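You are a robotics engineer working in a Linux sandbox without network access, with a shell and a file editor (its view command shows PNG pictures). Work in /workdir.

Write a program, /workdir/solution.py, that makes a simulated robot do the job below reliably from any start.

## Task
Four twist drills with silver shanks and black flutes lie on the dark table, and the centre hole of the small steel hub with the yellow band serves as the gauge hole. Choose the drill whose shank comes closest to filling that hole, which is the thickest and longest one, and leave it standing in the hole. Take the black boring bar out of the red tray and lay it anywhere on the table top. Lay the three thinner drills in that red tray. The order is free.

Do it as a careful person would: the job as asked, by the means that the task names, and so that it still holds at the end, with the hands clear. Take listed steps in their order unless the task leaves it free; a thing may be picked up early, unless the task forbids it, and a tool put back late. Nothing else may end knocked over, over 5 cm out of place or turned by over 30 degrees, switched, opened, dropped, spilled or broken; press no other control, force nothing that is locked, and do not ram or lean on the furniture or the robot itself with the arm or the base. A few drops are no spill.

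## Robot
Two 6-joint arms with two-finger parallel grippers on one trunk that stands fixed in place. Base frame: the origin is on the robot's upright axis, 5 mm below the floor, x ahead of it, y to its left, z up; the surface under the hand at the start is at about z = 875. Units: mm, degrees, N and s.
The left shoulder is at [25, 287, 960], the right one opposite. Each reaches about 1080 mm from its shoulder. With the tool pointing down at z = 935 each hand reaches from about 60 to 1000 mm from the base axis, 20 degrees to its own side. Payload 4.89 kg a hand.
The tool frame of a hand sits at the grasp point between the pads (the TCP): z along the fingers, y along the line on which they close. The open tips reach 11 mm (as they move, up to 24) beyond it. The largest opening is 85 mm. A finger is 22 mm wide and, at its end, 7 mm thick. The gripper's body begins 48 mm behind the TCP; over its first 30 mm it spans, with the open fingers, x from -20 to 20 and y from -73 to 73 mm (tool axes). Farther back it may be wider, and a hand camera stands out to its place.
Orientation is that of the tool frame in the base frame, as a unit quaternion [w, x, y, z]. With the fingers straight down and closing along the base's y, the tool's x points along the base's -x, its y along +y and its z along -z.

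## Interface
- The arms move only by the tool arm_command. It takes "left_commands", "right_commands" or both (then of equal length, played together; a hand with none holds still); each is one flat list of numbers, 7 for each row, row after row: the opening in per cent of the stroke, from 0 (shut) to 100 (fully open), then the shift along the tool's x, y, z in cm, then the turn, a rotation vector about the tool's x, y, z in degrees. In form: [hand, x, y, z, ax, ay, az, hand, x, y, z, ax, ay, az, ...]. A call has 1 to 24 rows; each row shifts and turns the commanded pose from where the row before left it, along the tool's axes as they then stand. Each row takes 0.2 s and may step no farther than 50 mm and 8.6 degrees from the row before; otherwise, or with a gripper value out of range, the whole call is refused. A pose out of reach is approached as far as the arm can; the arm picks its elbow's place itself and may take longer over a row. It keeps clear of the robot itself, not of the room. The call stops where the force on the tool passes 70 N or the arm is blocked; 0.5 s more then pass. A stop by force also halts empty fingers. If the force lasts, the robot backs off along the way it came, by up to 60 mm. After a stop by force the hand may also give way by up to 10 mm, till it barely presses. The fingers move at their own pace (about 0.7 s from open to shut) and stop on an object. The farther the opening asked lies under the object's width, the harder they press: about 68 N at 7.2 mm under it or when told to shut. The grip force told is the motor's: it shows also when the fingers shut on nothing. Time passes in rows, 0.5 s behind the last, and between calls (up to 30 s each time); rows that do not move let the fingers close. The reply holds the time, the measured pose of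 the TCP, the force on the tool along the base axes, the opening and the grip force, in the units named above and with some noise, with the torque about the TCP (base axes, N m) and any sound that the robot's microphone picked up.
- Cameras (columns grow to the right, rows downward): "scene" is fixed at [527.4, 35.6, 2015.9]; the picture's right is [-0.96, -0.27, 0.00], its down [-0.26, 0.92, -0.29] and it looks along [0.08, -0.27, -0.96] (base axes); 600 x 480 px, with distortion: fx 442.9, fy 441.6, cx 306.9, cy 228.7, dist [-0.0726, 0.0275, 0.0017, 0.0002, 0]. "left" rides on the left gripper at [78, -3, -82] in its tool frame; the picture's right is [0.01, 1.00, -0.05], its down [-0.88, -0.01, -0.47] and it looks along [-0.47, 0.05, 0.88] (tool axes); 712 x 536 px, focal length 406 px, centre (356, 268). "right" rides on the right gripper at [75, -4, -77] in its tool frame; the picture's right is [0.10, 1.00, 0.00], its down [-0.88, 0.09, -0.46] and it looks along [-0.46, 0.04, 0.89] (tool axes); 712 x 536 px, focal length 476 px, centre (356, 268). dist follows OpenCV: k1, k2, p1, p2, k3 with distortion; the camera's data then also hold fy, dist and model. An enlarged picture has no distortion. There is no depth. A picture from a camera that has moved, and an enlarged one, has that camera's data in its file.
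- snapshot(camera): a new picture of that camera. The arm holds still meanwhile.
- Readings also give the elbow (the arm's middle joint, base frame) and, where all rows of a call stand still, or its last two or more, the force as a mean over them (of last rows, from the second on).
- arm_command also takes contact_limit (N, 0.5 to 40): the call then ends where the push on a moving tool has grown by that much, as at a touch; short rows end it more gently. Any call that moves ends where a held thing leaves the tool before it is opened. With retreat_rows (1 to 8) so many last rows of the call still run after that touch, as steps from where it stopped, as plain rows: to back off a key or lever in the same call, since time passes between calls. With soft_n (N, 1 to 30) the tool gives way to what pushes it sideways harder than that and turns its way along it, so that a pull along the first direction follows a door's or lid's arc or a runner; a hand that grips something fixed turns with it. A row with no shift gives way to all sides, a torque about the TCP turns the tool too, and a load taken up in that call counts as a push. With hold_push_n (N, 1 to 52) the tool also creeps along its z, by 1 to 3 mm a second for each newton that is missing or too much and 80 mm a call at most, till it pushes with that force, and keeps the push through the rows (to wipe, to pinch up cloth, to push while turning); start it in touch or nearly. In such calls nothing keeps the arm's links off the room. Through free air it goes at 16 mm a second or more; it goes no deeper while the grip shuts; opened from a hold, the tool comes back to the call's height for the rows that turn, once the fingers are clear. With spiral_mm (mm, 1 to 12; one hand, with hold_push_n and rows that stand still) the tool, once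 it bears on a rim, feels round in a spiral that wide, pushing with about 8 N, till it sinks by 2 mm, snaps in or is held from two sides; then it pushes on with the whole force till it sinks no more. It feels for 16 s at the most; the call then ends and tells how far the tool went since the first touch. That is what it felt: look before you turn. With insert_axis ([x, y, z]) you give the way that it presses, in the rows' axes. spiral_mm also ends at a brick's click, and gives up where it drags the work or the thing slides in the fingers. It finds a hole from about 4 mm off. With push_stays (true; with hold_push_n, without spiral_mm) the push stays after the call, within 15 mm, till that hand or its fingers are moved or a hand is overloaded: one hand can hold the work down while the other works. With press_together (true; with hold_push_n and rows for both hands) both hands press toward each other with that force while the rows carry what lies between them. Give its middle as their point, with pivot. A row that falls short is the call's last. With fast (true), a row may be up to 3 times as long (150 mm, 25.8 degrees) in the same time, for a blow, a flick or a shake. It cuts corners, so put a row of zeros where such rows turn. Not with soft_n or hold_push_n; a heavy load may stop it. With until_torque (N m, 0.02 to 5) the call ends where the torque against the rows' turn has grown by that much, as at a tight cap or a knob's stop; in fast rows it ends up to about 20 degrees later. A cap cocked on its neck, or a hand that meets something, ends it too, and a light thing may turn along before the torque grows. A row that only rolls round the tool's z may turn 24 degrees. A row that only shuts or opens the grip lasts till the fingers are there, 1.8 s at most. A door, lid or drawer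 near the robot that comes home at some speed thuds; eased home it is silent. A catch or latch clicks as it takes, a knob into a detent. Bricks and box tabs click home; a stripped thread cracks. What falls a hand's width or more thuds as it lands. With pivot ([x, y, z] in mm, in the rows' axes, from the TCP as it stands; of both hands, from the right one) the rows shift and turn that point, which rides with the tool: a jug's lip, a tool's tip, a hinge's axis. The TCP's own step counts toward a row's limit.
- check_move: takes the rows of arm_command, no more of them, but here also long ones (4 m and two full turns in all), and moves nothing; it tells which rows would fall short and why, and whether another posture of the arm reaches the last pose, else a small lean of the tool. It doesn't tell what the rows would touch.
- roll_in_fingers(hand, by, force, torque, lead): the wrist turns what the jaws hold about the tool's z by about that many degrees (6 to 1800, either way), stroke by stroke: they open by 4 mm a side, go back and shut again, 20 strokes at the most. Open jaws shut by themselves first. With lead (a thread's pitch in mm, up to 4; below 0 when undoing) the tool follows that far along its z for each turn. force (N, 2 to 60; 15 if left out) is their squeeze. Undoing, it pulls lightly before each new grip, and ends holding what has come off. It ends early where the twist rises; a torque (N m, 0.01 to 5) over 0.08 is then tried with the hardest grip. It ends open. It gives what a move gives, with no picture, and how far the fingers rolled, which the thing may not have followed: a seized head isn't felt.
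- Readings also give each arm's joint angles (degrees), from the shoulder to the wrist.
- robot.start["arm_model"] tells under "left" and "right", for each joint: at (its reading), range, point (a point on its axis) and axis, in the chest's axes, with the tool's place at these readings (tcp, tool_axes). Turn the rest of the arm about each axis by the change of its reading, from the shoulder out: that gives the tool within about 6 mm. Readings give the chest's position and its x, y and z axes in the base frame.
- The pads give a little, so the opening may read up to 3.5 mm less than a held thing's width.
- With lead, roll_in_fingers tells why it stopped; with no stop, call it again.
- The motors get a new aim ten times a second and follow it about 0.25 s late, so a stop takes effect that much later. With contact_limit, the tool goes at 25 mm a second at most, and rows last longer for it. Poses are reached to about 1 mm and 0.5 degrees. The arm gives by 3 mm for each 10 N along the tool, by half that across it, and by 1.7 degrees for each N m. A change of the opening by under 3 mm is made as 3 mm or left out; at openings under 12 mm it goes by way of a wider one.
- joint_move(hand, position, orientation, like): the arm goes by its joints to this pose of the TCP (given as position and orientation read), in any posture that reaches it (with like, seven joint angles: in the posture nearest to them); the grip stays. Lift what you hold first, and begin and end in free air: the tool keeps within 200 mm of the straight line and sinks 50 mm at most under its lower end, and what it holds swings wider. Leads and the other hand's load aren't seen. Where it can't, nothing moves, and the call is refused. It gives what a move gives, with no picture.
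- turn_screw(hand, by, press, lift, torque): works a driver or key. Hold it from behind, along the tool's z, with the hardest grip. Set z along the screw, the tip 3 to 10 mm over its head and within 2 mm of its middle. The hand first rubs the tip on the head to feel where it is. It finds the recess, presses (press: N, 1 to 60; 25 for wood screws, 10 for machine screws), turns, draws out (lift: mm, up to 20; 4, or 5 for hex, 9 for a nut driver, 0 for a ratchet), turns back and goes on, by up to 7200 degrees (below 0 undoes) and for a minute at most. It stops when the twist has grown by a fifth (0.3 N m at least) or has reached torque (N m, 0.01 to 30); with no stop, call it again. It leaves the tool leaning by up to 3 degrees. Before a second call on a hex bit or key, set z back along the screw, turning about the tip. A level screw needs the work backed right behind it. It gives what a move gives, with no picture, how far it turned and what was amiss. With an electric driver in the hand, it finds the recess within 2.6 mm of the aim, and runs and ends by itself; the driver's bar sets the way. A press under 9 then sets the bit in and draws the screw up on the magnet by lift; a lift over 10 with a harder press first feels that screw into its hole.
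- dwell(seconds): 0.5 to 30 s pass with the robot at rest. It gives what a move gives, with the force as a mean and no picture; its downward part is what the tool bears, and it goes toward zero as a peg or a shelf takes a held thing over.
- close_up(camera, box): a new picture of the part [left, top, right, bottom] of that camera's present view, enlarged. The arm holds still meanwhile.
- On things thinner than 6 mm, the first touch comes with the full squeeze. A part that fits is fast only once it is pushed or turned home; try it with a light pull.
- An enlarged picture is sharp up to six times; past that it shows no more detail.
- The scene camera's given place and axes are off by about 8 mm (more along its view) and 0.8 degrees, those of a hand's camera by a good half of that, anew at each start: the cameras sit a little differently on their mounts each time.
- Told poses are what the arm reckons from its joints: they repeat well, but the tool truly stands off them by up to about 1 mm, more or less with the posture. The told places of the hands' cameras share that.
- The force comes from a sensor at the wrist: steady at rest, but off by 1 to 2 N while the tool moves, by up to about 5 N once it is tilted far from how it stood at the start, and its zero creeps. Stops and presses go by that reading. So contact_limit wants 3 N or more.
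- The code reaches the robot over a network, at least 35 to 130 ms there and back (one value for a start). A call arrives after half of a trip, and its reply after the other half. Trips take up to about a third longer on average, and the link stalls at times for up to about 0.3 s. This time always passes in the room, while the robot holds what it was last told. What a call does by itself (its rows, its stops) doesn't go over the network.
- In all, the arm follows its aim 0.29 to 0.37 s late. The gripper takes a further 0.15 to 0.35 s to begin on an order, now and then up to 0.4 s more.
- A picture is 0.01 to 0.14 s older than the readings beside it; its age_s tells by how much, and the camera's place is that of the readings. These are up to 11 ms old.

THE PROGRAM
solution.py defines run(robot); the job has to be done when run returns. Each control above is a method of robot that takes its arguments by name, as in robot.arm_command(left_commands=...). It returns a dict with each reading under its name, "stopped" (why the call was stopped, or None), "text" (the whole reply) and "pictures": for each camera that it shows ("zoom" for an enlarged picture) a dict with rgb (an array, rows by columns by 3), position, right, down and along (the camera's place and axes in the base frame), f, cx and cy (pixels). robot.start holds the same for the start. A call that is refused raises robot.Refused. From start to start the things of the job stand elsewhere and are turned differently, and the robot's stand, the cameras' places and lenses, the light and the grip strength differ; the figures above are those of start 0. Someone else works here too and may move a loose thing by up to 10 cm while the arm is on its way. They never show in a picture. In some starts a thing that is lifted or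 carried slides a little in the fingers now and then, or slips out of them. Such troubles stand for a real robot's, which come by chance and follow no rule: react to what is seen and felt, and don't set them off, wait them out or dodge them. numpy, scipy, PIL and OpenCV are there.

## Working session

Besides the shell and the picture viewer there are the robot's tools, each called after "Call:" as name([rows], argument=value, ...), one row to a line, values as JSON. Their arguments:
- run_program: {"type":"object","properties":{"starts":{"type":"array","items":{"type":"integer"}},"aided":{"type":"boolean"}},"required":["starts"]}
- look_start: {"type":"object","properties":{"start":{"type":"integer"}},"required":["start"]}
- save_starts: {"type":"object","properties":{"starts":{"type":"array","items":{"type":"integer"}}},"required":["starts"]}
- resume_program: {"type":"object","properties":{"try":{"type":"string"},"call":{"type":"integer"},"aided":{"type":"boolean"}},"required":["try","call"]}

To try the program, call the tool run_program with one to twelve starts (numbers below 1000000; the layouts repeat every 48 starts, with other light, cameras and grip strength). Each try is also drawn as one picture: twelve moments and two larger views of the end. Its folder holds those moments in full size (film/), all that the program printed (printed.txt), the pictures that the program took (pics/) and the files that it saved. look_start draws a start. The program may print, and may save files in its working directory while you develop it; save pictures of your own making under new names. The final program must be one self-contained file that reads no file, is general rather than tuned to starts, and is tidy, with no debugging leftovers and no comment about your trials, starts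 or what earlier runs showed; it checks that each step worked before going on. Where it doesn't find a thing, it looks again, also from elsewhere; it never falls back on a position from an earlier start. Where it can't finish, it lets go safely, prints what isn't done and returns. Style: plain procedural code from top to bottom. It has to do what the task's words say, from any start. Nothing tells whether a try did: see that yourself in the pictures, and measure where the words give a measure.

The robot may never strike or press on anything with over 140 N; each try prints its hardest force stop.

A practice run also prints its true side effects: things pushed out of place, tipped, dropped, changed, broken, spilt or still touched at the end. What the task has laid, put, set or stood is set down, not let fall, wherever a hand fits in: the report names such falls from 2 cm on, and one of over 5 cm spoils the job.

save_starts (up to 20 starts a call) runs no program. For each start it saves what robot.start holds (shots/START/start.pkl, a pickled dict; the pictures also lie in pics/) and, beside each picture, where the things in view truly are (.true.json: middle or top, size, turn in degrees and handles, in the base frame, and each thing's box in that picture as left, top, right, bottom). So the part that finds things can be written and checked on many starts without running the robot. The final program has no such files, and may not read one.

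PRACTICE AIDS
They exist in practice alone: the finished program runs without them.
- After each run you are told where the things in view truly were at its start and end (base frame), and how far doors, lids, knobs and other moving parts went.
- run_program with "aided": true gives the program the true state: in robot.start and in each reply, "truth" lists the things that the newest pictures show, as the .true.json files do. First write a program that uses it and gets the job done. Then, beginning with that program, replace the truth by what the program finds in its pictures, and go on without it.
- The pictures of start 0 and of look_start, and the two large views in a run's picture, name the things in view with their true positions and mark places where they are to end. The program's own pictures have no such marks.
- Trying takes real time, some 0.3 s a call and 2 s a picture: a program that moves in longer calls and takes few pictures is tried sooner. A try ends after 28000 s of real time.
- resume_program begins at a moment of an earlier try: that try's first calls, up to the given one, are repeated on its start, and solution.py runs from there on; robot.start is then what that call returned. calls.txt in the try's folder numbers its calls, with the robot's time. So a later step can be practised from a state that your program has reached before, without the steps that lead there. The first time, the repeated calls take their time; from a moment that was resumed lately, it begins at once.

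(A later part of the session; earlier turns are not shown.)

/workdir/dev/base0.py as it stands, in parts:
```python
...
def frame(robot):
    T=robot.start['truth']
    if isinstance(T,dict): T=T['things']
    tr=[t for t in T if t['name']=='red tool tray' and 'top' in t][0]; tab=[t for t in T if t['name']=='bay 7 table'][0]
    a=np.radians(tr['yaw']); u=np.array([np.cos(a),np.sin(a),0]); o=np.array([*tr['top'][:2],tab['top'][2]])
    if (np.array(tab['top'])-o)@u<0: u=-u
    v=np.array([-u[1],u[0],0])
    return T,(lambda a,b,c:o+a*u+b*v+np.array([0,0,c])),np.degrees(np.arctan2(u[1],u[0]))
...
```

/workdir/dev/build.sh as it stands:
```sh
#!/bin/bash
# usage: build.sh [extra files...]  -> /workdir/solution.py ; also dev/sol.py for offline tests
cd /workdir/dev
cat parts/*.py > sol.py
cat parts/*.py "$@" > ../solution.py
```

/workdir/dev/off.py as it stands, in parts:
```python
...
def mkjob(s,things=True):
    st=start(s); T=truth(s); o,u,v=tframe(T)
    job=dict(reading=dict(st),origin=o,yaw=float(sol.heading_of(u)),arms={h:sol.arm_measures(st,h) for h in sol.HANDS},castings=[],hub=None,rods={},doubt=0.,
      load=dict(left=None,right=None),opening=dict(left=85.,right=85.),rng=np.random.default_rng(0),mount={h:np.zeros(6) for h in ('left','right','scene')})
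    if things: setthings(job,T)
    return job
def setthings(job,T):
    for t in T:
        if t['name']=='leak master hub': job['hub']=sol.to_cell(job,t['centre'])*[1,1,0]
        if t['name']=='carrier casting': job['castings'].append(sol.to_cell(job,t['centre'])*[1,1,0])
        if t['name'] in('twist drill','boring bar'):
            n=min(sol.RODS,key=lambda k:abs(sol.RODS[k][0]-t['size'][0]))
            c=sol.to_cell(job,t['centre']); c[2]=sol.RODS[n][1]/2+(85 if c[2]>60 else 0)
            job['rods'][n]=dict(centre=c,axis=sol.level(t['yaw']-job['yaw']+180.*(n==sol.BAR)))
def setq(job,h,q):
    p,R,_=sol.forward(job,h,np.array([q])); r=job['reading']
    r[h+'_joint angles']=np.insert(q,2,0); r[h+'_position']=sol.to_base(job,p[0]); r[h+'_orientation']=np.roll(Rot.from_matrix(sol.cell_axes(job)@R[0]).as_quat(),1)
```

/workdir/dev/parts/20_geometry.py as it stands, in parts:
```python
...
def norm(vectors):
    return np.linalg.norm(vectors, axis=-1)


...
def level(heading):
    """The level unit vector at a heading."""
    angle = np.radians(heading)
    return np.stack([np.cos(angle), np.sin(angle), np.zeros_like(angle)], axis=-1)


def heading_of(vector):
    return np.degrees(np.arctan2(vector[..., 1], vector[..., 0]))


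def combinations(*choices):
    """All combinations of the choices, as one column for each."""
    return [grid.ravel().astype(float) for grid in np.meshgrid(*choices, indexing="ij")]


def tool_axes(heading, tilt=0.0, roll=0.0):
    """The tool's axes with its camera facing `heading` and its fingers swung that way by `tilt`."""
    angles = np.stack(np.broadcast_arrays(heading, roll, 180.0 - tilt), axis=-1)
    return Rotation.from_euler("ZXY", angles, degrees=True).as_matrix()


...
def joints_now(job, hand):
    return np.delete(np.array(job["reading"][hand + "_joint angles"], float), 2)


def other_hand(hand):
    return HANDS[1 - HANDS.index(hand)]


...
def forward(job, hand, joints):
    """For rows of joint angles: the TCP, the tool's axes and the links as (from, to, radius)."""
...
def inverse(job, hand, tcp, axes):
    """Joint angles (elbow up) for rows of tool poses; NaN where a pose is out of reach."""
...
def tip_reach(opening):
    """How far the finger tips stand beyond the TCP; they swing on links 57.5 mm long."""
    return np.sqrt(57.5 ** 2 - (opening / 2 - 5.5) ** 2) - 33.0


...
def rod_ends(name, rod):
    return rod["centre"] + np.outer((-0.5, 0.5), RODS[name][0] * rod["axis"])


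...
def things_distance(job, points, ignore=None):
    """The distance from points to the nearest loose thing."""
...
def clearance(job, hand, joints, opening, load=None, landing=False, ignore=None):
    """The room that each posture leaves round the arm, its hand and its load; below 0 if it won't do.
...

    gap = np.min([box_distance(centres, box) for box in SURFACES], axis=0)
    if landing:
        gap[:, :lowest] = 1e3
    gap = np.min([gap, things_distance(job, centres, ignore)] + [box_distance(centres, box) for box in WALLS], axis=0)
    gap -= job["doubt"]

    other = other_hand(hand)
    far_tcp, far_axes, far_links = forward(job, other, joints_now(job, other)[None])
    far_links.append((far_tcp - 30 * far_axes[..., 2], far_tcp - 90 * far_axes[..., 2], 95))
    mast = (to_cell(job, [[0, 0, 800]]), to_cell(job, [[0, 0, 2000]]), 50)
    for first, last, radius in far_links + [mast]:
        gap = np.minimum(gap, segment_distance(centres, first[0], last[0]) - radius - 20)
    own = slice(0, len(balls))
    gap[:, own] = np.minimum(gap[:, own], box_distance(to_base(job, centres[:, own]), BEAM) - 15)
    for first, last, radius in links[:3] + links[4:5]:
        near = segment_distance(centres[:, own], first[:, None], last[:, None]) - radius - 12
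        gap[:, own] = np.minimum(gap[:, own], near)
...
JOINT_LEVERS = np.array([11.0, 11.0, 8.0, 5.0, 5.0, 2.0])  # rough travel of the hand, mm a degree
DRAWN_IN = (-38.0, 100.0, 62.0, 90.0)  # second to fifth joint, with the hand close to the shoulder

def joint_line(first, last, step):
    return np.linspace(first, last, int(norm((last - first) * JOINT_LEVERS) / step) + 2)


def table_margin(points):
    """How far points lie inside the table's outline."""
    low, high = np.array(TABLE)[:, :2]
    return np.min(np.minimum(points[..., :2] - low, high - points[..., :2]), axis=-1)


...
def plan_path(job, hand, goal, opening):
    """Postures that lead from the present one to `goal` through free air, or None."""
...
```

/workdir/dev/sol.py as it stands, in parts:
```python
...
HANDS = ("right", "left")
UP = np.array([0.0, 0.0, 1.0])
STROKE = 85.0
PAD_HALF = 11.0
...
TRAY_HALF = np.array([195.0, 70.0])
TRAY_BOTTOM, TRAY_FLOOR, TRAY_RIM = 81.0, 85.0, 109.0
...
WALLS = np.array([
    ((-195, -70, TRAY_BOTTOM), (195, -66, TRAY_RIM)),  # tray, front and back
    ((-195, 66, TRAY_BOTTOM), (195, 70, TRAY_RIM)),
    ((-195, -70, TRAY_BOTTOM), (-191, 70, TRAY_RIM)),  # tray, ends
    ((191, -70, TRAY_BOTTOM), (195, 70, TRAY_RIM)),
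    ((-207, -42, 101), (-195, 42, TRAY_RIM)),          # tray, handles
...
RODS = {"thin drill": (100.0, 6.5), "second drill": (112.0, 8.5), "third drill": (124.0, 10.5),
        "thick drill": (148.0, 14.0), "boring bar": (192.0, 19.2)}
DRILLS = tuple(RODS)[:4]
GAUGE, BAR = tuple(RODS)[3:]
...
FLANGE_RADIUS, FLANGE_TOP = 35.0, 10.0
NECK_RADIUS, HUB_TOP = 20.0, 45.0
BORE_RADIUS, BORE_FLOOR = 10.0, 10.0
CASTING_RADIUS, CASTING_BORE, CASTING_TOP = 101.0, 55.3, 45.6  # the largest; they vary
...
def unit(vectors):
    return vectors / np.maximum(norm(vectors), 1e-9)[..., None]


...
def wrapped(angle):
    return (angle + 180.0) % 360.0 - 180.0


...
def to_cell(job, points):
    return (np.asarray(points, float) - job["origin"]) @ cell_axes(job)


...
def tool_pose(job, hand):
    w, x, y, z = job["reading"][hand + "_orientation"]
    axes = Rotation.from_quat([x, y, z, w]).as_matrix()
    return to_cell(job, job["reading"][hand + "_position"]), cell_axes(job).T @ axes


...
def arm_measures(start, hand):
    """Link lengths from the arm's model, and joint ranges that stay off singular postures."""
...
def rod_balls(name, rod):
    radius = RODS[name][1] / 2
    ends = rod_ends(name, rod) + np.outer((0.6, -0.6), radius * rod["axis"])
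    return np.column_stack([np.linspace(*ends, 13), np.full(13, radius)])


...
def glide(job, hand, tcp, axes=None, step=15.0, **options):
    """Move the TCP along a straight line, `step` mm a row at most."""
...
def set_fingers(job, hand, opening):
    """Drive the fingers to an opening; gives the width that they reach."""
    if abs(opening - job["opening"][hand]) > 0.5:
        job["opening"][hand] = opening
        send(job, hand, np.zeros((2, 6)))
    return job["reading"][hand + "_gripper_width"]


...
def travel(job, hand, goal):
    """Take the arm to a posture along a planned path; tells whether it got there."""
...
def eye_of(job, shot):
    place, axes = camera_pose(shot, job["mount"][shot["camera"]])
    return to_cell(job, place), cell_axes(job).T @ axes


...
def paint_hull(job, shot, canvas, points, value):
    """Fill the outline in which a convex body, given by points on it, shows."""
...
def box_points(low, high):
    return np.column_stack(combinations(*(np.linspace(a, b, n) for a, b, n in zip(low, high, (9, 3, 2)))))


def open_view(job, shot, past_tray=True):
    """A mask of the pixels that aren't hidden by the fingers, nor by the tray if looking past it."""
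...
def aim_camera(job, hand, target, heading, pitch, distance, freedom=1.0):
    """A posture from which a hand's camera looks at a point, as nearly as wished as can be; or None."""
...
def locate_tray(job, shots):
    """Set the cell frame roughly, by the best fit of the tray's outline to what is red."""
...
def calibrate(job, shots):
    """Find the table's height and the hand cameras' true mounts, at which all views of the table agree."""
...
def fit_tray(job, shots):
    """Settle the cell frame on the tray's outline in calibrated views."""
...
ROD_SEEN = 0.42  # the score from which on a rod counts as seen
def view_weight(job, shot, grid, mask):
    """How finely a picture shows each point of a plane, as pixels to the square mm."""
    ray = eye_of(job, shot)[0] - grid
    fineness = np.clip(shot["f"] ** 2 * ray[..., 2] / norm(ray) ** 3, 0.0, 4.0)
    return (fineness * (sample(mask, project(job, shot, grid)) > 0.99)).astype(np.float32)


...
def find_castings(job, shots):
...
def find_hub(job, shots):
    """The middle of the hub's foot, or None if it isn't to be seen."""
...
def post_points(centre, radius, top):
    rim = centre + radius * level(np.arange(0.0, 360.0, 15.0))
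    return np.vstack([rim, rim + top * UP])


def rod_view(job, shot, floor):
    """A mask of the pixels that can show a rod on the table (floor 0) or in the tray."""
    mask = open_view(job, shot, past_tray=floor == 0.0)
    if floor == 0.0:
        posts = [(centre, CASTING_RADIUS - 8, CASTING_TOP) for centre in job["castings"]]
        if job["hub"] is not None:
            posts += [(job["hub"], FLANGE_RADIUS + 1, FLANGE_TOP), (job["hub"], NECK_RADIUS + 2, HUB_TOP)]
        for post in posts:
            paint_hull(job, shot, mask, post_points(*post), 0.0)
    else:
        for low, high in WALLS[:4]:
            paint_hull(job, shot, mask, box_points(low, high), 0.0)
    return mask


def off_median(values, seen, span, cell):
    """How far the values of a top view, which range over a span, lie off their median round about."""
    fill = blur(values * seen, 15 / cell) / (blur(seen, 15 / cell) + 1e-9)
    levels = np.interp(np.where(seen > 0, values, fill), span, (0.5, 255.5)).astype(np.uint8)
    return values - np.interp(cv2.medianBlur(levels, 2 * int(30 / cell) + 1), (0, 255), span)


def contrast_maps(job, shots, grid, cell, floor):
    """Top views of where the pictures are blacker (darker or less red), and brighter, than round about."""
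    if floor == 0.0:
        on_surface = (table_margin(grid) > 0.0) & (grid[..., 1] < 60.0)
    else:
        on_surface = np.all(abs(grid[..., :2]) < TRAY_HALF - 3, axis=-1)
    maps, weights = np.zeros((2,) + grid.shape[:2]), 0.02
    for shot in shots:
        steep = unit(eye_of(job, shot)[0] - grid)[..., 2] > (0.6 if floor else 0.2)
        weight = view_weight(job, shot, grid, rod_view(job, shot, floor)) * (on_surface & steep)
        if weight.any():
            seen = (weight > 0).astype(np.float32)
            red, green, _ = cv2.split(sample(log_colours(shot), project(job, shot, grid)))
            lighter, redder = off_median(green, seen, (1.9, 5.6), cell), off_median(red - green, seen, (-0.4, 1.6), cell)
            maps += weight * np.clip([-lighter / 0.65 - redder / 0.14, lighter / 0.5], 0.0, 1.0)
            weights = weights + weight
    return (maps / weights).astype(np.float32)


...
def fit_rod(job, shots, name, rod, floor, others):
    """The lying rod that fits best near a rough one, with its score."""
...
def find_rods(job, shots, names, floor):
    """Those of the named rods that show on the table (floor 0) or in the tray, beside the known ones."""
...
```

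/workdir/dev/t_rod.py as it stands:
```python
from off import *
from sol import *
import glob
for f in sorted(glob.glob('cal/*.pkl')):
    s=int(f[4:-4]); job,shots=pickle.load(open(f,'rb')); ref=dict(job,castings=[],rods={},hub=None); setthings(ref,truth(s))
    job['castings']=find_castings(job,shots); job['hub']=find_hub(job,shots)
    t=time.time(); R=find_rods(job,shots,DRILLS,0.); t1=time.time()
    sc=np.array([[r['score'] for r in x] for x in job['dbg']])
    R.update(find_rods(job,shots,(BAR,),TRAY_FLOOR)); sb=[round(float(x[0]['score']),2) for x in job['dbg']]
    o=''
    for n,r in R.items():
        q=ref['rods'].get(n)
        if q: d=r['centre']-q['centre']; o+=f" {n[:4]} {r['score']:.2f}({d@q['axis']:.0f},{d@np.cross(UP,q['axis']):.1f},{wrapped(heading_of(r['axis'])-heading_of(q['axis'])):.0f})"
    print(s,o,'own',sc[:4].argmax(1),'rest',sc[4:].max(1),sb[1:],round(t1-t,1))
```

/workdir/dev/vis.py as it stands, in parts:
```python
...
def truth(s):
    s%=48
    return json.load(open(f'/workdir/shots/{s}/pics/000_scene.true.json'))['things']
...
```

```bash
cd /workdir/dev; cat > parts/60_grasp.py <<'EOF'
# ---------------------------------------------------------------- choosing grips and places
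# A grip is (offset of the pinch along the rod, turn of the hand against the rod, tilt of the hand, skew).
# A skew grip swings the rod into line with the pads as they shut. A spot is (x, y, floor, heading).

APPROACH = 55.0  # the straight stretch before a grasp or a setting down
TIP_GAP = 0.8    # between the finger tips and the surface under a rod
HOVER = 28.0     # of the shank's end over the hub


def ready_opening(name, skew=0.0):
    angle = np.radians(abs(skew))
    return RODS[name][1] / np.cos(angle) + 2 * PAD_HALF * np.tan(angle) + 18.0


def release_opening(name):
    return RODS[name][1] + 12.0


def grasp_poses(name, centre, heading, grip):
    """Tool poses that hold a lying rod, with the pads' lowest corners just clear of the surface."""
    offset, turn, tilt, skew = np.moveaxis(grip, -1, 0)
    axes = tool_axes(heading + turn + skew, tilt)
    height = RODS[name][1] / 2 - TIP_GAP
    sine, cosine = np.abs(np.sin(np.radians(tilt))), np.cos(np.radians(tilt))
    x = np.maximum(0.0, PAD_HALF - height / np.maximum(2 * sine, 1e-6))
    z = tip_reach(RODS[name][1]) - (height - (PAD_HALF - x) * sine) / cosine
    pinch = np.stack([np.sign(tilt) * x, 0.0 * x, z], axis=-1)
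    return centre + offset[..., None] * level(heading) - np.einsum("...ij,...j->...i", axes, pinch), axes


def backed_off(tcp, axes):
    return tcp + 6.0 * UP - APPROACH * axes[..., 2]


def in_hand(name, grip):
    """A rod as a load: its place in the tool frame."""
    tcp, axes = grasp_poses(name, np.zeros(3), 0.0, grip * (1, 1, 1, 0))
    return {"name": name, "grip": grip * (1, 1, 1, 0), "centre": -tcp @ axes, "axis": axes[0]}


def lying_at(name, spots):
    return {"centre": spots[..., :3] + RODS[name][1] / 2 * UP, "axis": level(spots[..., 3])}


def laying_poses(load, spots):
    return grasp_poses(load["name"], lying_at(load["name"], spots)["centre"], spots[..., 3], load["grip"])


def standing_poses(load, foot, heading):
    """Tool poses that hold a drill upright, with its shank's end at a point."""
    x, y, z = load["axis"]
    axes = tool_axes(heading, np.degrees(np.arctan2(-x, -z)), np.degrees(np.arcsin(y)))
    return foot - axes @ rod_ends(load["name"], load)[0], axes


def stretch_room(job, hand, near, far, axes, opening, load=None, ignore=None):
    """The least clearance on straight stretches of the TCP, each with its own fixed axes."""
    room = np.full(len(near), 1e3)
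    spin = inverse(job, hand, near, axes)[:, 5]
    for share in np.linspace(0.0, 1.0, 4):
        live = room > 0.0
        if live.any():
            joints = inverse(job, hand, (near + share * (far - near))[live], axes[live])
            joints[np.abs(joints[:, 5] - spin[live]) > 90.0] = np.nan
            room[live] = np.minimum(room[live], clearance(job, hand, joints, opening, load, True, ignore))
    return room


def tightness(room):
    """The cost of having little room."""
    return np.where(room > 2.5, np.maximum(16.0 - room, 0.0) ** 2 / 45.0, np.inf)


def way_cost(job, hand, tcp, axes, start):
    return np.nan_to_num(norm((inverse(job, hand, tcp, axes) - start) * JOINT_LEVERS)) / 900.0


def grip_choices(name):
    """All grips of a rod, and what each costs for being awkward."""
    length = RODS[name][0]
    if name == BAR:
        offsets, liked = length * np.array([-0.15, 0.06, 0.25]), 0.06 * length
    elif name == GAUGE:
        offsets, liked = (-64.0, -30.0, 12.0, 30.0, 58.0), 12.0
    else:
        offsets, liked = (9.0 - length / 2, -0.22 * length, 0.05 * length, 0.24 * length, length / 2 - 12.0), -0.2 * length
    grips = np.column_stack(combinations(offsets, (0, 180), (-60, -50, -40, -30, -15, 0, 15, 30, 40),
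                                         (-50, -25, -12, 0, 12, 25, 50)))
    return grips, abs(grips[:, 0] - liked) / 50.0 + (grips[:, 2] / 45.0) ** 2 + abs(grips[:, 3]) / 12.0


def grip_options(job, hand, name, rod, grips, costs):
    """The grips by which a hand can take a lying rod, as (cost, hand, grip, posture)."""
    tcp, axes = grasp_poses(name, rod["centre"], heading_of(rod["axis"]), grips)
    costs = costs + way_cost(job, hand, tcp, axes, joints_now(job, hand))
    for skew in np.unique(abs(grips[:, 3])):
        some = abs(grips[:, 3]) == skew
        costs[some] += tightness(stretch_room(job, hand, tcp[some], backed_off(tcp, axes)[some], axes[some],
                                              ready_opening(name, skew), ignore=name))
    postures = inverse(job, hand, backed_off(tcp, axes), axes)
    return [(costs[k], hand, grips[k], postures[k]) for k in np.flatnonzero(np.isfinite(costs))]


def spot_options(job, hand, load, floor, start):
    """Spots in the tray or on the table (floor 0) at which a hand can lay its load, and their costs; best first."""
    name = load["name"]
    if floor:
        headings = (np.array([[0], [180]]) + (-40, -20, 0, 20, 40)).ravel()
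        spots = np.column_stack(combinations(np.arange(-125, 126, 25), np.arange(-40, 31, 14), [floor], headings))
    else:
        spots = np.column_stack(combinations(np.arange(-150, 301, 45), np.arange(-410, -119, 40), [floor],
                                             np.arange(0, 360, 30)))
    lying = lying_at(name, spots)
    points = lying["centre"] + np.linspace(-0.5, 0.5, 9)[:, None, None] * RODS[name][0] * lying["axis"]
    apart = things_distance(job, points, name).min(axis=0)
    if floor:
        inside = np.min(TRAY_HALF - abs(points[..., :2]), axis=(0, 2))
        costs = np.maximum(30.0 - apart, 0.0) / 15.0 + np.maximum(28.0 - inside, 0.0) / 10.0
        kept = (apart > 14.0) & (inside > 16.0)
    else:
        wished = 200.0 if name == BAR else 70.0
        inside = table_margin(points).min(axis=0)
        costs = np.maximum(1.0 - apart / wished, 0.0) * 4.0 + np.maximum(70.0 - inside, 0.0) / 25.0
        kept = (apart > 30.0) & (inside > 35.0)
    tcp, axes = laying_poses(load, spots[kept])
    room = stretch_room(job, hand, tcp, tcp + APPROACH * UP, axes, release_opening(name), load, name)
    costs = costs[kept] + tightness(room) + way_cost(job, hand, tcp, axes, start)
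    order = np.argsort(costs)[:np.isfinite(costs).sum()]
    return spots[kept][order], costs[order]


def standing_options(job, hand, load, start):
    """Headings from which a hand can stand its drill in the hub, and their costs; best first."""
    headings = np.arange(-180.0, 180.0, 15.0)
    tcp, axes = standing_poses(load, job["hub"] + BORE_FLOOR * UP, headings)
    room = np.minimum(stretch_room(job, hand, tcp + (HUB_TOP + HOVER) * UP, tcp + 56.0 * UP, axes, 40.0, load, GAUGE),
                      stretch_room(job, hand, tcp, backed_off(tcp, axes), axes, STROKE, ignore=GAUGE))
    costs = tightness(room - 5.0) + way_cost(job, hand, tcp, axes, start)
    order = np.argsort(costs)[:np.isfinite(costs).sum()]
    return headings[order], costs[order]


def stands_up(grips):
    """Which grips hold the thick drill by its flutes, with the fingers pointing towards the shank."""
    offset, turn, tilt, skew = np.moveaxis(grips, -1, 0)
    return (offset > 0) & (offset < 40) & (turn == 0) & (tilt <= -30) & (skew == 0)


def goal_cost(job, name, option):
    """What it costs to take a rod straight to where it belongs by a grip."""
    cost, hand, grip, posture = option
    if name != GAUGE:
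        costs = spot_options(job, hand, in_hand(name, grip), 0.0 if name == BAR else TRAY_FLOOR, posture)[1]
    elif stands_up(grip):
        costs = standing_options(job, hand, in_hand(name, grip), posture)[1] + ((grip[2] + 90.0) / 40.0) ** 2
    else:
        costs = []
    return cost + min(costs, default=np.inf)


def cheapest(options, count):
    return sorted(options, key=lambda option: option[0])[:count]


def stopover(job, hand, load, start):
    """A spot on the table from which a held rod can go on to where it belongs by another grip, or None."""
    name = load["name"]
    grips, costs = grip_choices(name)
    plain = stands_up(grips) if name == GAUGE else costs < 0.7
    for spot in spot_options(job, hand, load, 0.0, start)[0][:60]:
        options = [option for either in HANDS
                   for option in grip_options(job, either, name, lying_at(name, spot), grips[plain], costs[plain])]
        if any(goal_cost(job, name, option) < 7.0 for option in cheapest(options, 3)):
            return spot
    return None


def plan_move(job, name):
    """How to move a rod next: (hand, grip, whether it goes straight to where it belongs), or None."""
    job = with_arms_parked(job)
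    grips, costs = grip_choices(name)
    costs = costs + job["rng"].uniform(0.0, min(job["misses"][name], 3), len(costs))
    options = [option for hand in HANDS
               for option in cheapest(grip_options(job, hand, name, job["rods"][name], grips, costs), 60)]
    tried = [option for option in options if stands_up(option[2])] if name == GAUGE else [
        option for hand in HANDS for option in cheapest([option for option in options if option[1] == hand], 6)]
    total, straight = min([(goal_cost(job, name, option), option) for option in tried] + [(np.inf, None)],
                          key=lambda pair: pair[0])
    for cost, hand, grip, posture in cheapest(options, 6):
        if total > cost + 6.0 and stopover(job, hand, in_hand(name, grip), posture) is not None:
            return hand, grip, False
    return (straight[1], straight[2], True) if np.isfinite(total) else None


EOF
python3 - <<'EOF'
p='parts/20_geometry.py'; s=open(p).read()
s=s.replace('''    far_tcp, far_axes, far_links = forward(job, other, joints_now(job, other)[None])
''','''    far_tcp, far_axes, far_links = forward(job, other, job.get("far posture", joints_now(job, other))[None])
''')
s=s.replace('''def joint_line(''','''def with_arms_parked(job):
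    """The job as it is planned ahead: whichever arm works, the other will have been drawn in."""
    return {**job, "far posture": np.array([-40.0, *DRAWN_IN, 0.0])}


def joint_line(''')
open(p,'w').write(s)
EOF
./build.sh collect1.py
cat > t_seq.py <<'EOF'
from off import *
from sol import *
import sys,os,glob,json
def fulltruth(s):
    T=list(truth(s))
    for f in glob.glob(f'../shots/{s}/pics/*.true.json'):
        for t in json.load(open(f))['things']:
            if 'centre' in t and not any(x.get('centre')==t['centre'] for x in T): T.append(t)
    return T
def go(job,h,tcp,axes,op,tag):
    q=inverse(job,h,tcp,axes)[0]; t=time.time(); P=plan_path(job,h,q,op); setq(job,h,q)
    dt=time.time()-t
    return f'!NOPATH-{tag}' if P is None else (f'[{tag}{dt:.0f}s]' if dt>3 else '')
for s in map(int,sys.argv[1:]):
    job=mkjob(s,False); setthings(job,fulltruth(s)); job['misses']={n:0 for n in RODS}
    if job['hub'] is None: job['hub']=np.array([190.,-400,0])
    for h in HANDS: setq(job,h,np.array([-40,*DRAWN_IN,0.]))
    o=f'{s}:'; t0=time.time()
    for n in (BAR,)+DRILLS:
        if n not in job['rods']: o+=' (no %s)'%n; continue
        for k in range(3):
            m=plan_move(job,n)
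            if m is None: o+=f' !NONE-{n}'; break
            h,g,st=m; setq(job,other_hand(h),np.array([-40,*DRAWN_IN,0.]))
            o+=f" {n[:4]}:{h[0]}{g.round().astype(int).tolist()}".replace(', ',',')+('' if st else '>')
            r=job['rods'][n]; tcp,axes=grasp_poses(n,r['centre'],heading_of(r['axis']),g)
            o+=go(job,h,backed_off(tcp,axes),axes,ready_opening(n,g[3]),'a')
            L=job['load'][h]=in_hand(n,g); del job['rods'][n]; q=joints_now(job,h)
            if st and n==GAUGE:
                hd=standing_options(job,h,L,q)[0][0]; tcp,axes=standing_poses(L,job['hub']+(HUB_TOP+HOVER)*UP,hd); o+=go(job,h,tcp,axes,RODS[n][1],'b')+f'@{hd:.0f}'
            else:
                sp=spot_options(job,h,L,0. if n==BAR else TRAY_FLOOR,q)[0][0] if st else stopover(with_arms_parked(job),h,L,q)
                tcp,axes=laying_poses(L,sp); o+=go(job,h,tcp+APPROACH*UP,axes,RODS[n][1],'b'); job['rods'][n]=lying_at(n,sp)
            job['load'][h]=None
            if st: break
    print(o,round(time.time()-t0),flush=True)
EOF
export OMP_NUM_THREADS=1 OPENBLAS_NUM_THREADS=1; (python3 t_seq.py $(seq 0 23) > /tmp/a.txt 2>&1 & python3 t_seq.py $(seq 24 47) > /tmp/b.txt 2>&1; wait); cat /tmp/a.txt /tmp/b.txt
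```

```text
0: bori:r[12,180,-15,0] thin:r[-22,180,30,0] seco:r[-25,0,0,0] thir:r[-27,180,0,0] thic:r[12,0,-50,0]@30 4
1: bori:l[12,180,15,12] thin:l[-22,0,15,0] seco:l[-25,0,30,0] thir:l[-27,0,0,0] thic:r[12,0,-50,0]@105 4
2: bori:l[12,180,15,12] thin:l[-22,180,30,0] seco:l[27,180,30,0] thir:l[-27,180,15,0] thic:l[12,180,-15,0]> thic:l[12,0,-50,0]@75 6
3: bori:l[12,180,15,12] thin:r[-22,180,-40,0] seco:r[27,0,-40,12] thir:l[-27,0,0,0] thic:l[12,0,-30,0]@-60 3
4: bori:l[12,180,15,12] thin:l[24,180,15,0] seco:l[-47,0,15,0] thir:l[-27,0,0,0] thic:l[12,0,-50,0]@60 5
5: bori:l[12,180,15,12] thin:l[-22,0,15,0] seco:l[-47,180,-30,-12] thir:l[-27,0,0,0] thic:r[12,0,-50,0]@105 4
6: bori:r[12,180,-40,-12] thin:r[-22,180,-15,0] seco:r[-25,0,15,0] thir:r[-27,180,-15,0] thic:r[12,0,-40,0]@90 4
7: bori:l[12,0,-15,12] thin:l[-22,180,15,0] seco:l[-25,0,15,0] thir:l[-27,0,15,0] thic:l[12,0,-40,0]@30 4
8: bori:r[12,0,-40,12] thin:r[-41,0,30,0] seco:r[-25,180,-15,0] thir:r[-27,0,15,0] thic:r[12,0,-40,0]@45 4
9: bori:r[12,180,30,12] thin:r[-22,180,-15,0] seco:r[6,180,30,0] thir:r[-27,180,-15,0] thic:r[12,0,-40,0]@150 4
10: bori:l[12,180,15,12] thin:l[38,180,15,0] seco:l[-25,0,-40,0] thir:l[-27,180,30,0] thic:r[12,0,-50,0]@-165 5
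11: bori:l[12,180,15,12] thin:l[-22,0,15,0] seco:l[-47,180,-30,0] thir:l[-27,0,0,0] thic:r[12,0,-50,0]@150 4
12: bori:l[12,180,15,12] thin:l[24,0,-30,0] seco:l[-25,180,-30,0] thir:l[-27,0,15,0] thic:r[-30,180,-60,-25]> thic:r[12,0,-30,0]@-180 6
13: bori:l[12,180,0,0] thin:l[5,0,-30,0] seco:l[-47,0,-30,0] thir:l[-27,0,40,25] thic:l[12,0,-40,0]!NOPATH-b@45 8
14: bori:r[12,180,-15,0] thin:r[38,180,40,0] seco:r[-25,0,15,0] thir:r[50,180,15,0] thic:r[12,0,-40,0]@60 5
15: bori:l[12,180,15,12] thin:l[5,180,15,0] seco:l[27,180,30,12] thir:r[-27,180,-15,0] thic:r[12,0,-40,0]@90 4
16: bori:l[12,180,15,12] thin:l[-22,0,-30,0] seco:l[-25,0,-30,0] thir:l[-27,180,-15,0] thic:l[12,0,-30,0]@-15 4
17: bori:l[12,180,15,12] thin:l[-22,0,-40,0] seco:l[6,0,-40,0] thir:l[-27,0,15,0] thic:l[12,0,15,0]> thic:r[12,0,-40,0]@-180 5
18: bori:l[12,180,15,12] thin:l[38,180,40,0] seco:l[27,180,15,0] thir:l[50,180,15,0]!NOPATH-b thic:l[12,0,-50,0]@75 6
19: bori:r[12,180,-30,-12] thin:r[-41,180,-50,-12] seco:r[-25,180,-15,0] thir:l[-27,0,15,0] thic:r[12,0,-50,0]@75 4
20: bori:l[12,180,15,12] thin:l[-22,180,-30,0] seco:l[-25,180,30,0] thir:l[-27,180,0,0] thic:r[12,0,-40,0]@-135 4
21: bori:r[12,180,15,12] thin:r[-41,0,30,25] seco:r[-25,0,15,0] thir:r[-27,180,15,0] thic:r[12,0,-40,0]@-75 4
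22: bori:l[12,180,15,12] thin:l[38,0,-30,0] seco:r[27,180,30,0] thir:r[-27,180,-15,0] thic:r[12,0,30,0]> thic:r[12,0,-30,0]@120 6
23: bori:r[12,180,30,12] thin:r[24,0,-30,0] seco:r[27,0,-15,0] thir:r[-27,180,-15,0] thic:r[12,0,-40,0]@60 5
24: bori:r[12,180,-15,0] thin:r[24,180,30,0] seco:r[6,180,30,0] thir:r[-27,180,-15,0] thic:r[30,0,-40,25]> thic:r[12,0,-40,0]@-15 5
25: bori:l[12,180,15,12] thin:l[5,180,30,0] seco:l[-25,180,30,0] thir:l[-27,180,15,0] thic:l[12,180,0,0]> thic:l[12,0,-30,0]@165 5
26: bori:l[12,180,15,12] thin:l[24,0,-15,0] seco:l[-25,0,30,0] thir:l[6,180,30,0] thic:l[12,0,-40,0]@15 3
27: bori:l[12,180,30,12] thin:l[-22,180,40,-50] seco:l[-25,0,0,0] thir:l[-27,0,0,0]> thir:l[-27,0,30,0] thic:r[12,0,15,0]> thic:r[12,0,0,0]> thic:r[12,0,0,0]> 11
28: bori:r[12,180,-15,0] thin:r[5,0,-15,0] seco:r[-47,180,-40,0] thir:r[-27,180,-15,0] thic:r[12,0,-40,0]@45 4
29: bori:l[12,180,30,12] thin:l[-22,180,-30,0] seco:l[-25,0,-40,0] thir:l[-53,180,-15,0] thic:r[12,0,-40,0]@-180 4
30: bori:l[12,180,15,12] thin:l[5,180,15,0] seco:l[6,180,30,0] thir:l[-53,180,-15,0] thic:l[12,0,-50,0]@0 4
31: bori:l[12,180,15,12] thin:l[-22,180,-15,0] seco:r[-25,0,-40,-50] thir:r[-27,0,30,0] thic:r[12,0,-40,0]@60 4
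32: bori:l[12,180,30,12] thin:l[-22,0,15,0] seco:r[-25,180,-15,0] thir:l[-27,0,0,0] thic:l[12,0,-40,0]@75 5
33: bori:r[12,180,-15,-12] thin:r[38,180,40,0] seco:r[44,180,15,0] thir:r[30,180,30,0] thic:r[12,0,-40,0]@-90 5
34: bori:r[12,0,15,-12] thin:r[-22,0,-30,0] seco:r[-25,180,-15,0] thir:r[-27,180,-15,0] thic:r[12,0,-40,0]@75 5
35: bori:r[12,180,-15,-12] thin:r[5,180,15,0] seco:r[-47,0,40,12] thir:r[-27,180,-30,0] thic:r[12,0,-40,0]@-90 5
36: bori:l[12,180,15,12] thin:l[5,180,30,0] seco:l[27,180,15,0] thir:r[-27,180,30,0] thic:r[12,0,-40,0]@-150 4
37: bori:l[12,180,15,12] thin:l[-41,0,30,0] seco:l[27,180,15,0] thir:l[-27,180,-15,0] thic:r[12,0,-50,0]@30 3
38: bori:r[12,180,0,0] thin:r[-22,0,-15,0] seco:r[-25,0,15,0] thir:r[-27,0,-30,0] thic:r[12,0,-40,0]@-90 4
39: bori:r[12,180,-15,0] thin:r[-22,0,-15,0] seco:r[-25,180,15,0] thir:r[-27,0,15,0] thic:r[12,0,15,0]> thic:r[12,0,-40,0]@-60 6
40: bori:l[12,180,15,12] thin:l[-22,180,-15,0] seco:l[-25,0,15,0] thir:l[-27,0,15,0] thic:l[12,0,-40,0]@0 4
41: bori:r[12,0,30,-25] thin:r[-41,0,15,0] seco:r[-47,180,-15,0] thir:r[-27,0,-30,0] thic:r[12,0,-50,0]@-105 5
42: bori:l[12,180,0,0] thin:l[5,180,30,0] seco:l[27,180,15,0] thir:l[6,0,-30,0] thic:l[30,0,-50,0]@-165 3
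43: bori:r[12,180,-15,0] thin:r[38,0,-50,0] seco:r[44,0,-40,0] thir:r[-27,180,-15,0] thic:r[12,180,-15,0]> thic:r[12,180,0,0]> thic:r[12,180,0,0]> 6
44: bori:l[12,180,15,12] thin:l[38,180,30,12] seco:l[-25,180,30,0] thir:l[-27,0,15,0] thic:l[12,0,-50,0]@30 4
45: bori:l[12,180,15,12] thin:l[-22,0,15,0] seco:r[-25,0,15,0] thir:r[-27,180,-30,0] thic:r[12,0,-30,0]@-90 4
46: bori:l[12,180,15,12] thin:l[5,180,-50,50] seco:l[6,0,-30,0] thir:l[-27,180,-30,0] thic:l[12,0,-50,0][b3s]@60 7
47: bori:l[12,180,15,12] thin:l[24,0,-40,-12] seco:r[-25,180,30,0] thir:r[-27,180,30,0] thic:r[12,0,-40,0]@45 4
```

```bash
cd /workdir/dev; python3 - <<'EOF'
p='parts/60_grasp.py'; s=open(p).read()
s=s.replace("if total > cost + 6.0 and stopover","if total > max(cost + 6.0, 9.0) and stopover")
open(p,'w').write(s)
p='parts/30_motion.py'; s=open(p).read()
s+='''def park(job, hand):
    """Draw an arm in, out of the other's way."""
    if norm(joints_now(job, hand)[1:5] - DRAWN_IN) < 3.0:
        return True
    goals = np.array([(swing, *DRAWN_IN, 0.0) for swing in (-40.0, -20.0, -105.0, 0.0)])
    return any(travel(job, hand, goal) for goal in goals[clearance(job, hand, goals, STROKE) > 25.0])


'''
open(p,'w').write(s)
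EOF
cat > parts/55_look.py <<'EOF'
# ---------------------------------------------------------------- looking round

# Views that cover the table, the space under the tray and the tray: target, heading, pitch, distance.
VIEWS = (((-80, -340, 0), 30, 12, 350), ((40, -230, 0), 0, 38, 330), ((-110, -120, 0), 90, 48, 340),
         ((-20, -10, 85), 90, 25, 290), ((110, -120, 0), 90, 48, 340), ((190, -330, 0), 135, 12, 350))


def look_round(job, hand, stray=0.0):
    """Pictures of the whole work area by one hand; `stray` shifts the viewpoints at random."""
    shots = []
    for target, heading, pitch, distance in VIEWS:
        shift = job["rng"].uniform(-stray, stray, 3)
        posture = aim_camera(job, hand, target + shift * (1, 0.5, 0), heading + shift[2] / 2, pitch, distance)
        if posture is not None and travel(job, hand, posture):
            set_fingers(job, hand, STROKE)
            shots.append(shoot(job, hand))
    return shots


def floor_under(rod):
    return TRAY_FLOOR if rod["centre"][2] > TRAY_FLOOR else 0.0


def in_sight(job, shots, name, rod):
    """Whether the pictures would show nearly all of a lying rod."""
    points = rod_balls(name, rod)[None, :, :3]
    return np.mean(sum(rod_weight(job, shot, points, floor_under(rod)) for shot in shots) > 0.2) > 0.8


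def check_rod(job, shots, name):
    """Bring a known rod's place up to date, or forget it if the pictures show that it isn't there."""
    rod = job["rods"][name]
    if in_sight(job, shots, name, rod):
        del job["rods"][name]
        seen = fit_rod(job, shots, name, rod, floor_under(rod), job["rods"].items())
        note(job, "check", name, seen, rod)  #DEV
        if seen["score"] > ROD_SEEN:
            job["rods"][name] = seen


def missing_rods(job):
    return tuple(name for name in RODS if name not in job["rods"])


def seek_rods(job, shots):
    """Enter those of the missing rods that the pictures show."""
    for kinds, floors in (((BAR,), (TRAY_FLOOR, 0.0)), (DRILLS, (0.0, TRAY_FLOOR))):
        for floor in floors:
            names = tuple(name for name in missing_rods(job) if name in kinds)
            if names:
                job["rods"].update(find_rods(job, shots, names, floor))
                note(job, "seek", names, floor, np.array([[r["score"] for r in x] for x in job["dbg"]]))  #DEV


def take_stock(job, shots):
    """Bring all that is known of the loose things up to date from pictures of the whole work area."""
    job["castings"] = find_castings(job, shots) or job["castings"]
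    job["hub"] = find_hub(job, shots)
    for name in [name for name, rod in job["rods"].items() if rod["axis"][2] == 0.0]:
        check_rod(job, shots, name)
    seek_rods(job, shots)
    note(job, "stock", job["castings"], job["hub"], job["rods"])  #DEV


def find_cell(job):
    """Find the tray, and with it the table and the fence; then calibrate the hands' cameras and take stock."""
    if not locate_tray(job, [dict(job["robot"].start["pictures"]["scene"], camera="scene")]):
        return False
    shots, calibrated = [], False
    for hand in HANDS:
        if shots:
            park(job, other_hand(hand))
        shots += look_round(job, hand)
        calibrated = calibrate(job, shots)
        if calibrated:
            fit_tray(job, shots)
            job["doubt"] = 0.0
    if calibrated:
        take_stock(job, shots)
    return calibrated


def search(job):
    """Look round anew, with one hand and if need be with the other, till all things are found."""
    shots = []
    for hand in (job["hand"], other_hand(job["hand"])):
        park(job, other_hand(hand))
        job["hand"] = hand
        shots += look_round(job, hand, stray=50.0)
        if shots:
            take_stock(job, shots)
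        if job["hub"] is not None and not missing_rods(job):
            return


EOF
cat > parts/70_handle.py <<'EOF'
# ---------------------------------------------------------------- handling the rods

def lower_to_touch(job, hand, tcp, axes, depth):
    """Go to a pose and feel on downwards; gives how far above the pose the tool met something, or None."""
    if not (glide(job, hand, tcp + 4.0 * UP, axes, step=5.0, contact_limit=8.0)
            or glide(job, hand, tcp - depth * UP, axes, step=1.0, contact_limit=5.0)):
        return None
    return tool_pose(job, hand)[0][2] - tcp[2]


def has_moved(before, after):
    return norm(after["centre"] - before["centre"]) > 12.0 or after["axis"] @ before["axis"] < 0.99


def note_hub(job, shots):
    """Bring the hub's place up to date if the pictures show it; tells whether they do."""
    hub = find_hub(job, shots)
    if hub is not None:
        job["hub"] = hub
    return hub is not None


def approach(job, hand, name, grip):
    """Bring the open fingers near a rod; tells whether it still lies there, with room to take it."""
    rod, opening = job["rods"][name], ready_opening(name, grip[3])
    tcp, axes = grasp_poses(name, rod["centre"], heading_of(rod["axis"]), grip)
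    job["opening"][hand] = opening
    if not travel(job, hand, inverse(job, hand, backed_off(tcp, axes), axes)[0]):
        return False
    shots = [shoot(job, hand)]
    note_hub(job, shots)
    check_rod(job, shots, name)
    if name not in job["rods"] or has_moved(rod, job["rods"][name]):
        return False
    return stretch_room(job, hand, tcp[None], backed_off(tcp, axes)[None], axes[None], opening, ignore=name)[0] > 0.0


def pick_up(job, hand, name, grip):
    """Grip a rod that the hand has approached and draw it clear; tells whether it is held."""
    rod = job["rods"].pop(name)
    thickness, opening = RODS[name][1], job["opening"][hand]
    tcp, axes = grasp_poses(name, rod["centre"], heading_of(rod["axis"]), grip)
    growth = (tip_reach(thickness) - tip_reach(opening)) * -axes[2, 2]
    glide(job, hand, tcp + 6.0 * UP - 25.0 * axes[:, 2], axes, step=5.0, contact_limit=8.0)
    touch = lower_to_touch(job, hand, tcp - (TIP_GAP + growth) * UP, axes, 8.0)
    note(job, "touch", touch)  #DEV
    if touch is not None and touch < 3.5:
        glide(job, hand, tcp + (touch + SPRING_BACK) * UP, axes)
        width = set_fingers(job, hand, 0.0)
        note(job, "width", name, grip, width)  #DEV
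        if abs(width - thickness) < 4.5:
            job["load"][hand] = dict(in_hand(name, grip), width=width)
            glide(job, hand, tcp + 6.0 * UP, axes, step=3.0)
    if job["load"][hand] is None:
        set_fingers(job, hand, opening)
    glide(job, hand, backed_off(tcp, axes), axes, step=10.0)
    return holds_load(job, hand)


def holds_load(job, hand):
    """Whether the hand has a rod, going by the fingers' width; a load that has slipped out is struck off."""
    load = job["load"][hand]
    if load is not None and job["reading"][hand + "_gripper_width"] < 0.4 * load["width"]:
        print(f"The {load['name']} has slipped out of the fingers.")
        job["load"][hand] = None
    return job["load"][hand] is not None


def carry(job, hand, tcp, axes):
    return travel(job, hand, inverse(job, hand, tcp, axes)[0]) & holds_load(job, hand)


def lay_down(job, hand, spots):
    """Lay the held rod at the first of the spots that can be reached, and look whether it lies there."""
    load = job["load"][hand]
    name = load["name"]
    for spot in spots:
        tcp, axes = laying_poses(load, spot)
        note(job, "lay", name, spot)  #DEV
        if holds_load(job, hand) and carry(job, hand, tcp + APPROACH * UP, axes):
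            shoot(job, hand)  #DEV
            touch = lower_to_touch(job, hand, tcp, axes, 8.0)
            note(job, "touch", touch)  #DEV
            if touch is not None and touch < 12.0 and holds_load(job, hand):
                set_fingers(job, hand, release_opening(name))
                job["load"][hand], job["rods"][name] = None, lying_at(name, spot)
            glide(job, hand, tcp + APPROACH * UP, axes, step=10.0)
            if name in job["rods"]:
                check_rod(job, [shoot(job, hand)], name)
                return name in job["rods"]
    return False


def stand_in_hub(job, hand):
    load = job["load"][hand]
    for heading in standing_options(job, hand, load, joints_now(job, hand))[0][:3]:
        tcp, axes = standing_poses(load, job["hub"] + (HUB_TOP + HOVER) * UP, heading)
        if holds_load(job, hand) and carry(job, hand, tcp, axes):
            break
    else:
        return False
    if not note_hub(job, [shoot(job, hand)]):
        job["hub"] = None
        return False
    note(job, "hub", job["hub"], load)  #DEV
    glide(job, hand, *standing_poses(load, job["hub"] + (HUB_TOP + 6.0) * UP, heading), step=5.0, contact_limit=6.0)
    shoot(job, hand)
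    tcp, axes = standing_poses(load, job["hub"] + BORE_FLOOR * UP, heading)
    touch = lower_to_touch(job, hand, tcp, axes, 8.0)
    note(job, "touch", touch)  #DEV
    shoot(job, hand)
    if touch is not None and touch < 12.0:
        set_fingers(job, hand, 50.0)
        job["load"][hand] = None
        job["rods"][GAUGE] = {"centre": job["hub"] + (BORE_FLOOR + RODS[GAUGE][0] / 2) * UP, "axis": UP}
        glide(job, hand, backed_off(tcp, axes), axes, step=10.0)
        shoot(job, hand)
        return True
    glide(job, hand, *standing_poses(load, job["hub"] + (HUB_TOP + HOVER) * UP, heading))
    return False


def move_rod(job, name):
    """Take a rod to where it belongs, or to a stopover on the table; tells whether that worked."""
    plan = plan_move(job, name)
    note(job, "plan", name, plan)  #DEV
    if plan is None:
        return False
    hand, grip, straight = plan
    job["hand"] = hand
    if not (park(job, other_hand(hand)) and approach(job, hand, name, grip) and pick_up(job, hand, name, grip)):
        return False
    load, posture = job["load"][hand], joints_now(job, hand)
    if not straight:
        spot = stopover(with_arms_parked(job), hand, load, posture)
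        return spot is not None and lay_down(job, hand, [spot])
    if name == GAUGE:
        return stand_in_hub(job, hand)
    return lay_down(job, hand, spot_options(job, hand, load, 0.0 if name == BAR else TRAY_FLOOR, posture)[0][:12:4])


def put_aside(job):
    """Lay whatever the hands still hold on a free part of the table."""
    for hand in HANDS:
        if holds_load(job, hand):
            lay_down(job, hand, spot_options(job, hand, job["load"][hand], 0.0, joints_now(job, hand))[0][:50:10])


# ---------------------------------------------------------------- the job

def is_done(job, name):
    rod = job["rods"].get(name)
    if rod is None:
        return False
    return rod["axis"][2] > 0.9 if name == GAUGE else floor_under(rod) == (0.0 if name == BAR else TRAY_FLOOR)


def work(job):
    """Move the rods one by one, the bar first and the thick drill last, looking again after any mishap."""
    for _ in range(30):
        waiting = [name for name in (BAR,) + DRILLS if not is_done(job, name) and job["misses"][name] < 5]
        if not waiting:
            return
        name = min(waiting, key=lambda name: (name == GAUGE, job["misses"][name] // 2))
        if missing_rods(job) or job["hub"] is None:
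            search(job)
        if is_done(job, name):
            continue
        known = name in job["rods"] and (name != GAUGE or job["hub"] is not None)
        if not (known and move_rod(job, name)):
            job["misses"][name] += 1
            put_aside(job)


def new_job(robot):
    start = robot.start
    job = {"robot": robot, "reading": start, "rng": np.random.default_rng(0),
           "arms": {hand: arm_measures(start, hand) for hand in HANDS},
           "opening": dict.fromkeys(HANDS, STROKE), "load": dict.fromkeys(HANDS), "hand": HANDS[-1],
           "mount": {camera: np.zeros(6) for camera in HANDS + ("scene",)}, "eye": {},
           "origin": np.zeros(3), "yaw": 0.0, "doubt": 25.0,
           "castings": [], "hub": None, "rods": {}, "misses": dict.fromkeys(RODS, 0)}
    for hand in HANDS:
        tcp, axes = tool_pose(job, hand)
        picture = start["pictures"][hand]
        job["eye"][hand] = (picture["position"] - tcp) @ axes, picture["along"] @ axes
    return job


def run(robot):
    job = new_job(robot)
    dev_start(job)  #DEV
    try:
        if find_cell(job):
            work(job)
    except robot.Refused as refusal:
        print(f"A call was refused: {refusal}")
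    put_aside(job)
    for hand in HANDS:
        park(job, hand)
    undone = [name for name in RODS if not is_done(job, name)]
    print("Not in its place: " + ", ".join(undone) if undone else "The job is done.")
    dev_end(job)  #DEV
EOF
python3 - <<'EOF'
p='parts/50_find.py'; s=open(p).read()
a=s.index("def rod_view"); b=s.index("def off_median")
s=s[:a]+'''def rod_weight(job, shot, grid, floor):
    """How finely a picture would show a rod at each point over the table (floor 0) or in the tray."""
    mask = open_view(job, shot, past_tray=not floor)
    if floor:
        bodies = [box_points(low, high) for low, high in WALLS[:4]]
        inside = np.all(abs(grid[..., :2]) < TRAY_HALF - 3, axis=-1)
    else:
        bodies = [post_points(centre, CASTING_RADIUS - 4, CASTING_TOP) for centre in job["castings"]]
        if job["hub"] is not None:
            bodies += [post_points(job["hub"], FLANGE_RADIUS + 1, FLANGE_TOP),
                       post_points(job["hub"], NECK_RADIUS + 2, HUB_TOP)]
        inside = (table_margin(grid) > 0.0) & (grid[..., 1] < 60.0)
    for body in bodies:
        paint_hull(job, shot, mask, body, 0.0)
    steep = unit(eye_of(job, shot)[0] - grid)[..., 2] > (0.4 if floor else 0.2)
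    return view_weight(job, shot, grid, mask) * (inside & steep)


'''+s[b:]
a=s.index("    if floor == 0.0:\n        on_surface"); b=s.index("    maps, weights = np.zeros")
s=s[:a]+s[b:]
a=s.index("        steep = unit(eye_of(job, shot)[0] - grid)[..., 2] > (0.6"); b=s.index("        if weight.any():")
s=s[:a]+"        weight = rod_weight(job, shot, grid, floor)\n"+s[b:]
open(p,'w').write(s)
p='parts/60_grasp.py'; s=open(p).read()
s=s.replace("HOVER = ","SPRING_BACK = 0.3  # by which the tool is pressed in at a touch\nHOVER = ")
open(p,'w').write(s)
EOF
cat > devtail.py <<'EOF'


DEVLOG = {}
def note(job, *a):
    with np.printoptions(precision=2, suppress=True, linewidth=250), open('log.txt', 'a') as f:
        print(f"[{DEVLOG.get('n')}] {job['reading']['t']:.1f}", *a, file=f)
def dev_start(job):
    import time, types
    robot = job['robot']; DEVLOG.update(n=0, shots=[], t0=time.time())
    def wrap(name):
        def call(**k):
            DEVLOG['n'] += 1
            r = getattr(robot, name)(**k)
            if name == 'arm_command':
                h = 'left' if 'left_commands' in k else 'right'; j = dict(job, reading=r)
                snd = [l for l in r['text'].split('\n') if 'sound' in l.lower() or 'heard' in l.lower()]
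                note(j, '   ', h, len(k[h + '_commands']) // 7, {a: b for a, b in k.items() if 'comm' not in a} or '', tool_pose(j, h)[0], 'F', r[h + '_ft_force'], 'w', r[h + '_gripper_width'], r['stopped'] or '', snd or '')
            if 'truth' in r and name in ('snapshot', 'close_up'): DEVLOG['truth'] = r['truth']
            return r
        return call
    job['robot'] = types.SimpleNamespace(start=robot.start, Refused=robot.Refused, **{n: wrap(n) for n in ('arm_command', 'snapshot', 'close_up', 'dwell')})
_shoot = shoot
def shoot(job, hand, box=None):
    import pickle, copy
    s = _shoot(job, hand, box)
    T = DEVLOG.pop('truth', None)
    pickle.dump((copy.deepcopy({k: ({a: b for a, b in v.items() if a != 'pictures'} if k == 'reading' else v) for k, v in job.items() if k not in ('robot', 'fit', 'dbg')}),
                 dict(s, rgb=cv2.imencode('.png', s['rgb'])[1]), T), open(f"s{DEVLOG['n']:03d}.pkl", 'wb'))
    if isinstance(T, dict): T = T['things']
    note(job, 'shot', hand, *[f"{t['name'][:4]}{t['size'][0]:.0f}{to_cell(job, t['centre']).round()}y{wrapped(t['yaw'] - job['yaw']):.0f}t{t['tilt']}" for t in T or [] if 'centre' in t and job['doubt'] == 0 and job['rods']])
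    return s
def dev_end(job):
    import time
    print('t', round(job['reading']['t']), 'real', round(time.time() - DEVLOG['t0']), list(job['misses'].values()))
EOF
cat > build.sh <<'EOF'
#!/bin/bash
cd /workdir/dev
{ cat parts/*.py; printf '\n\ndef note(*a): pass\n'; } > sol.py
if [ "$1" = final ]; then cat parts/*.py | grep -v '#DEV' > ../solution.py; else cat parts/*.py devtail.py "$@" > ../solution.py; fi
EOF
./build.sh; python3 -m pyflakes ../solution.py 2>&1 | head; python3 t_rod.py | head -3; df -h /workdir | tail -1
```

```text
python3.13: No module named pyflakes
109  seco 0.97(1,-0.0,-2) thir 0.80(3,-0.4,-1) thic 0.92(-2,1.1,1) thin 0.81(-1,-0.5,1) bori 0.67(-2,-1.8,3) own [1 1 3 0] rest [0.25] [0.05] 7.2
12  thir 0.76(2,1.9,-1) thic 0.88(-0,0.3,1) seco 0.76(4,-0.4,-0) thin 0.86(0,-0.4,-0) bori 0.80(-0,-3.8,2) own [1 3 1 0] rest [0.3] [0.18] 7.4
13  seco 0.98(2,-0.6,-1) thic 0.95(-3,1.4,3) thin 0.84(-0,0.6,-0) thir 0.70(5,0.2,-0) own [1 3 0 1] rest [0.2] [0.01] 7.7
/dev/vda        252G  2.2G   79G   3% /
```

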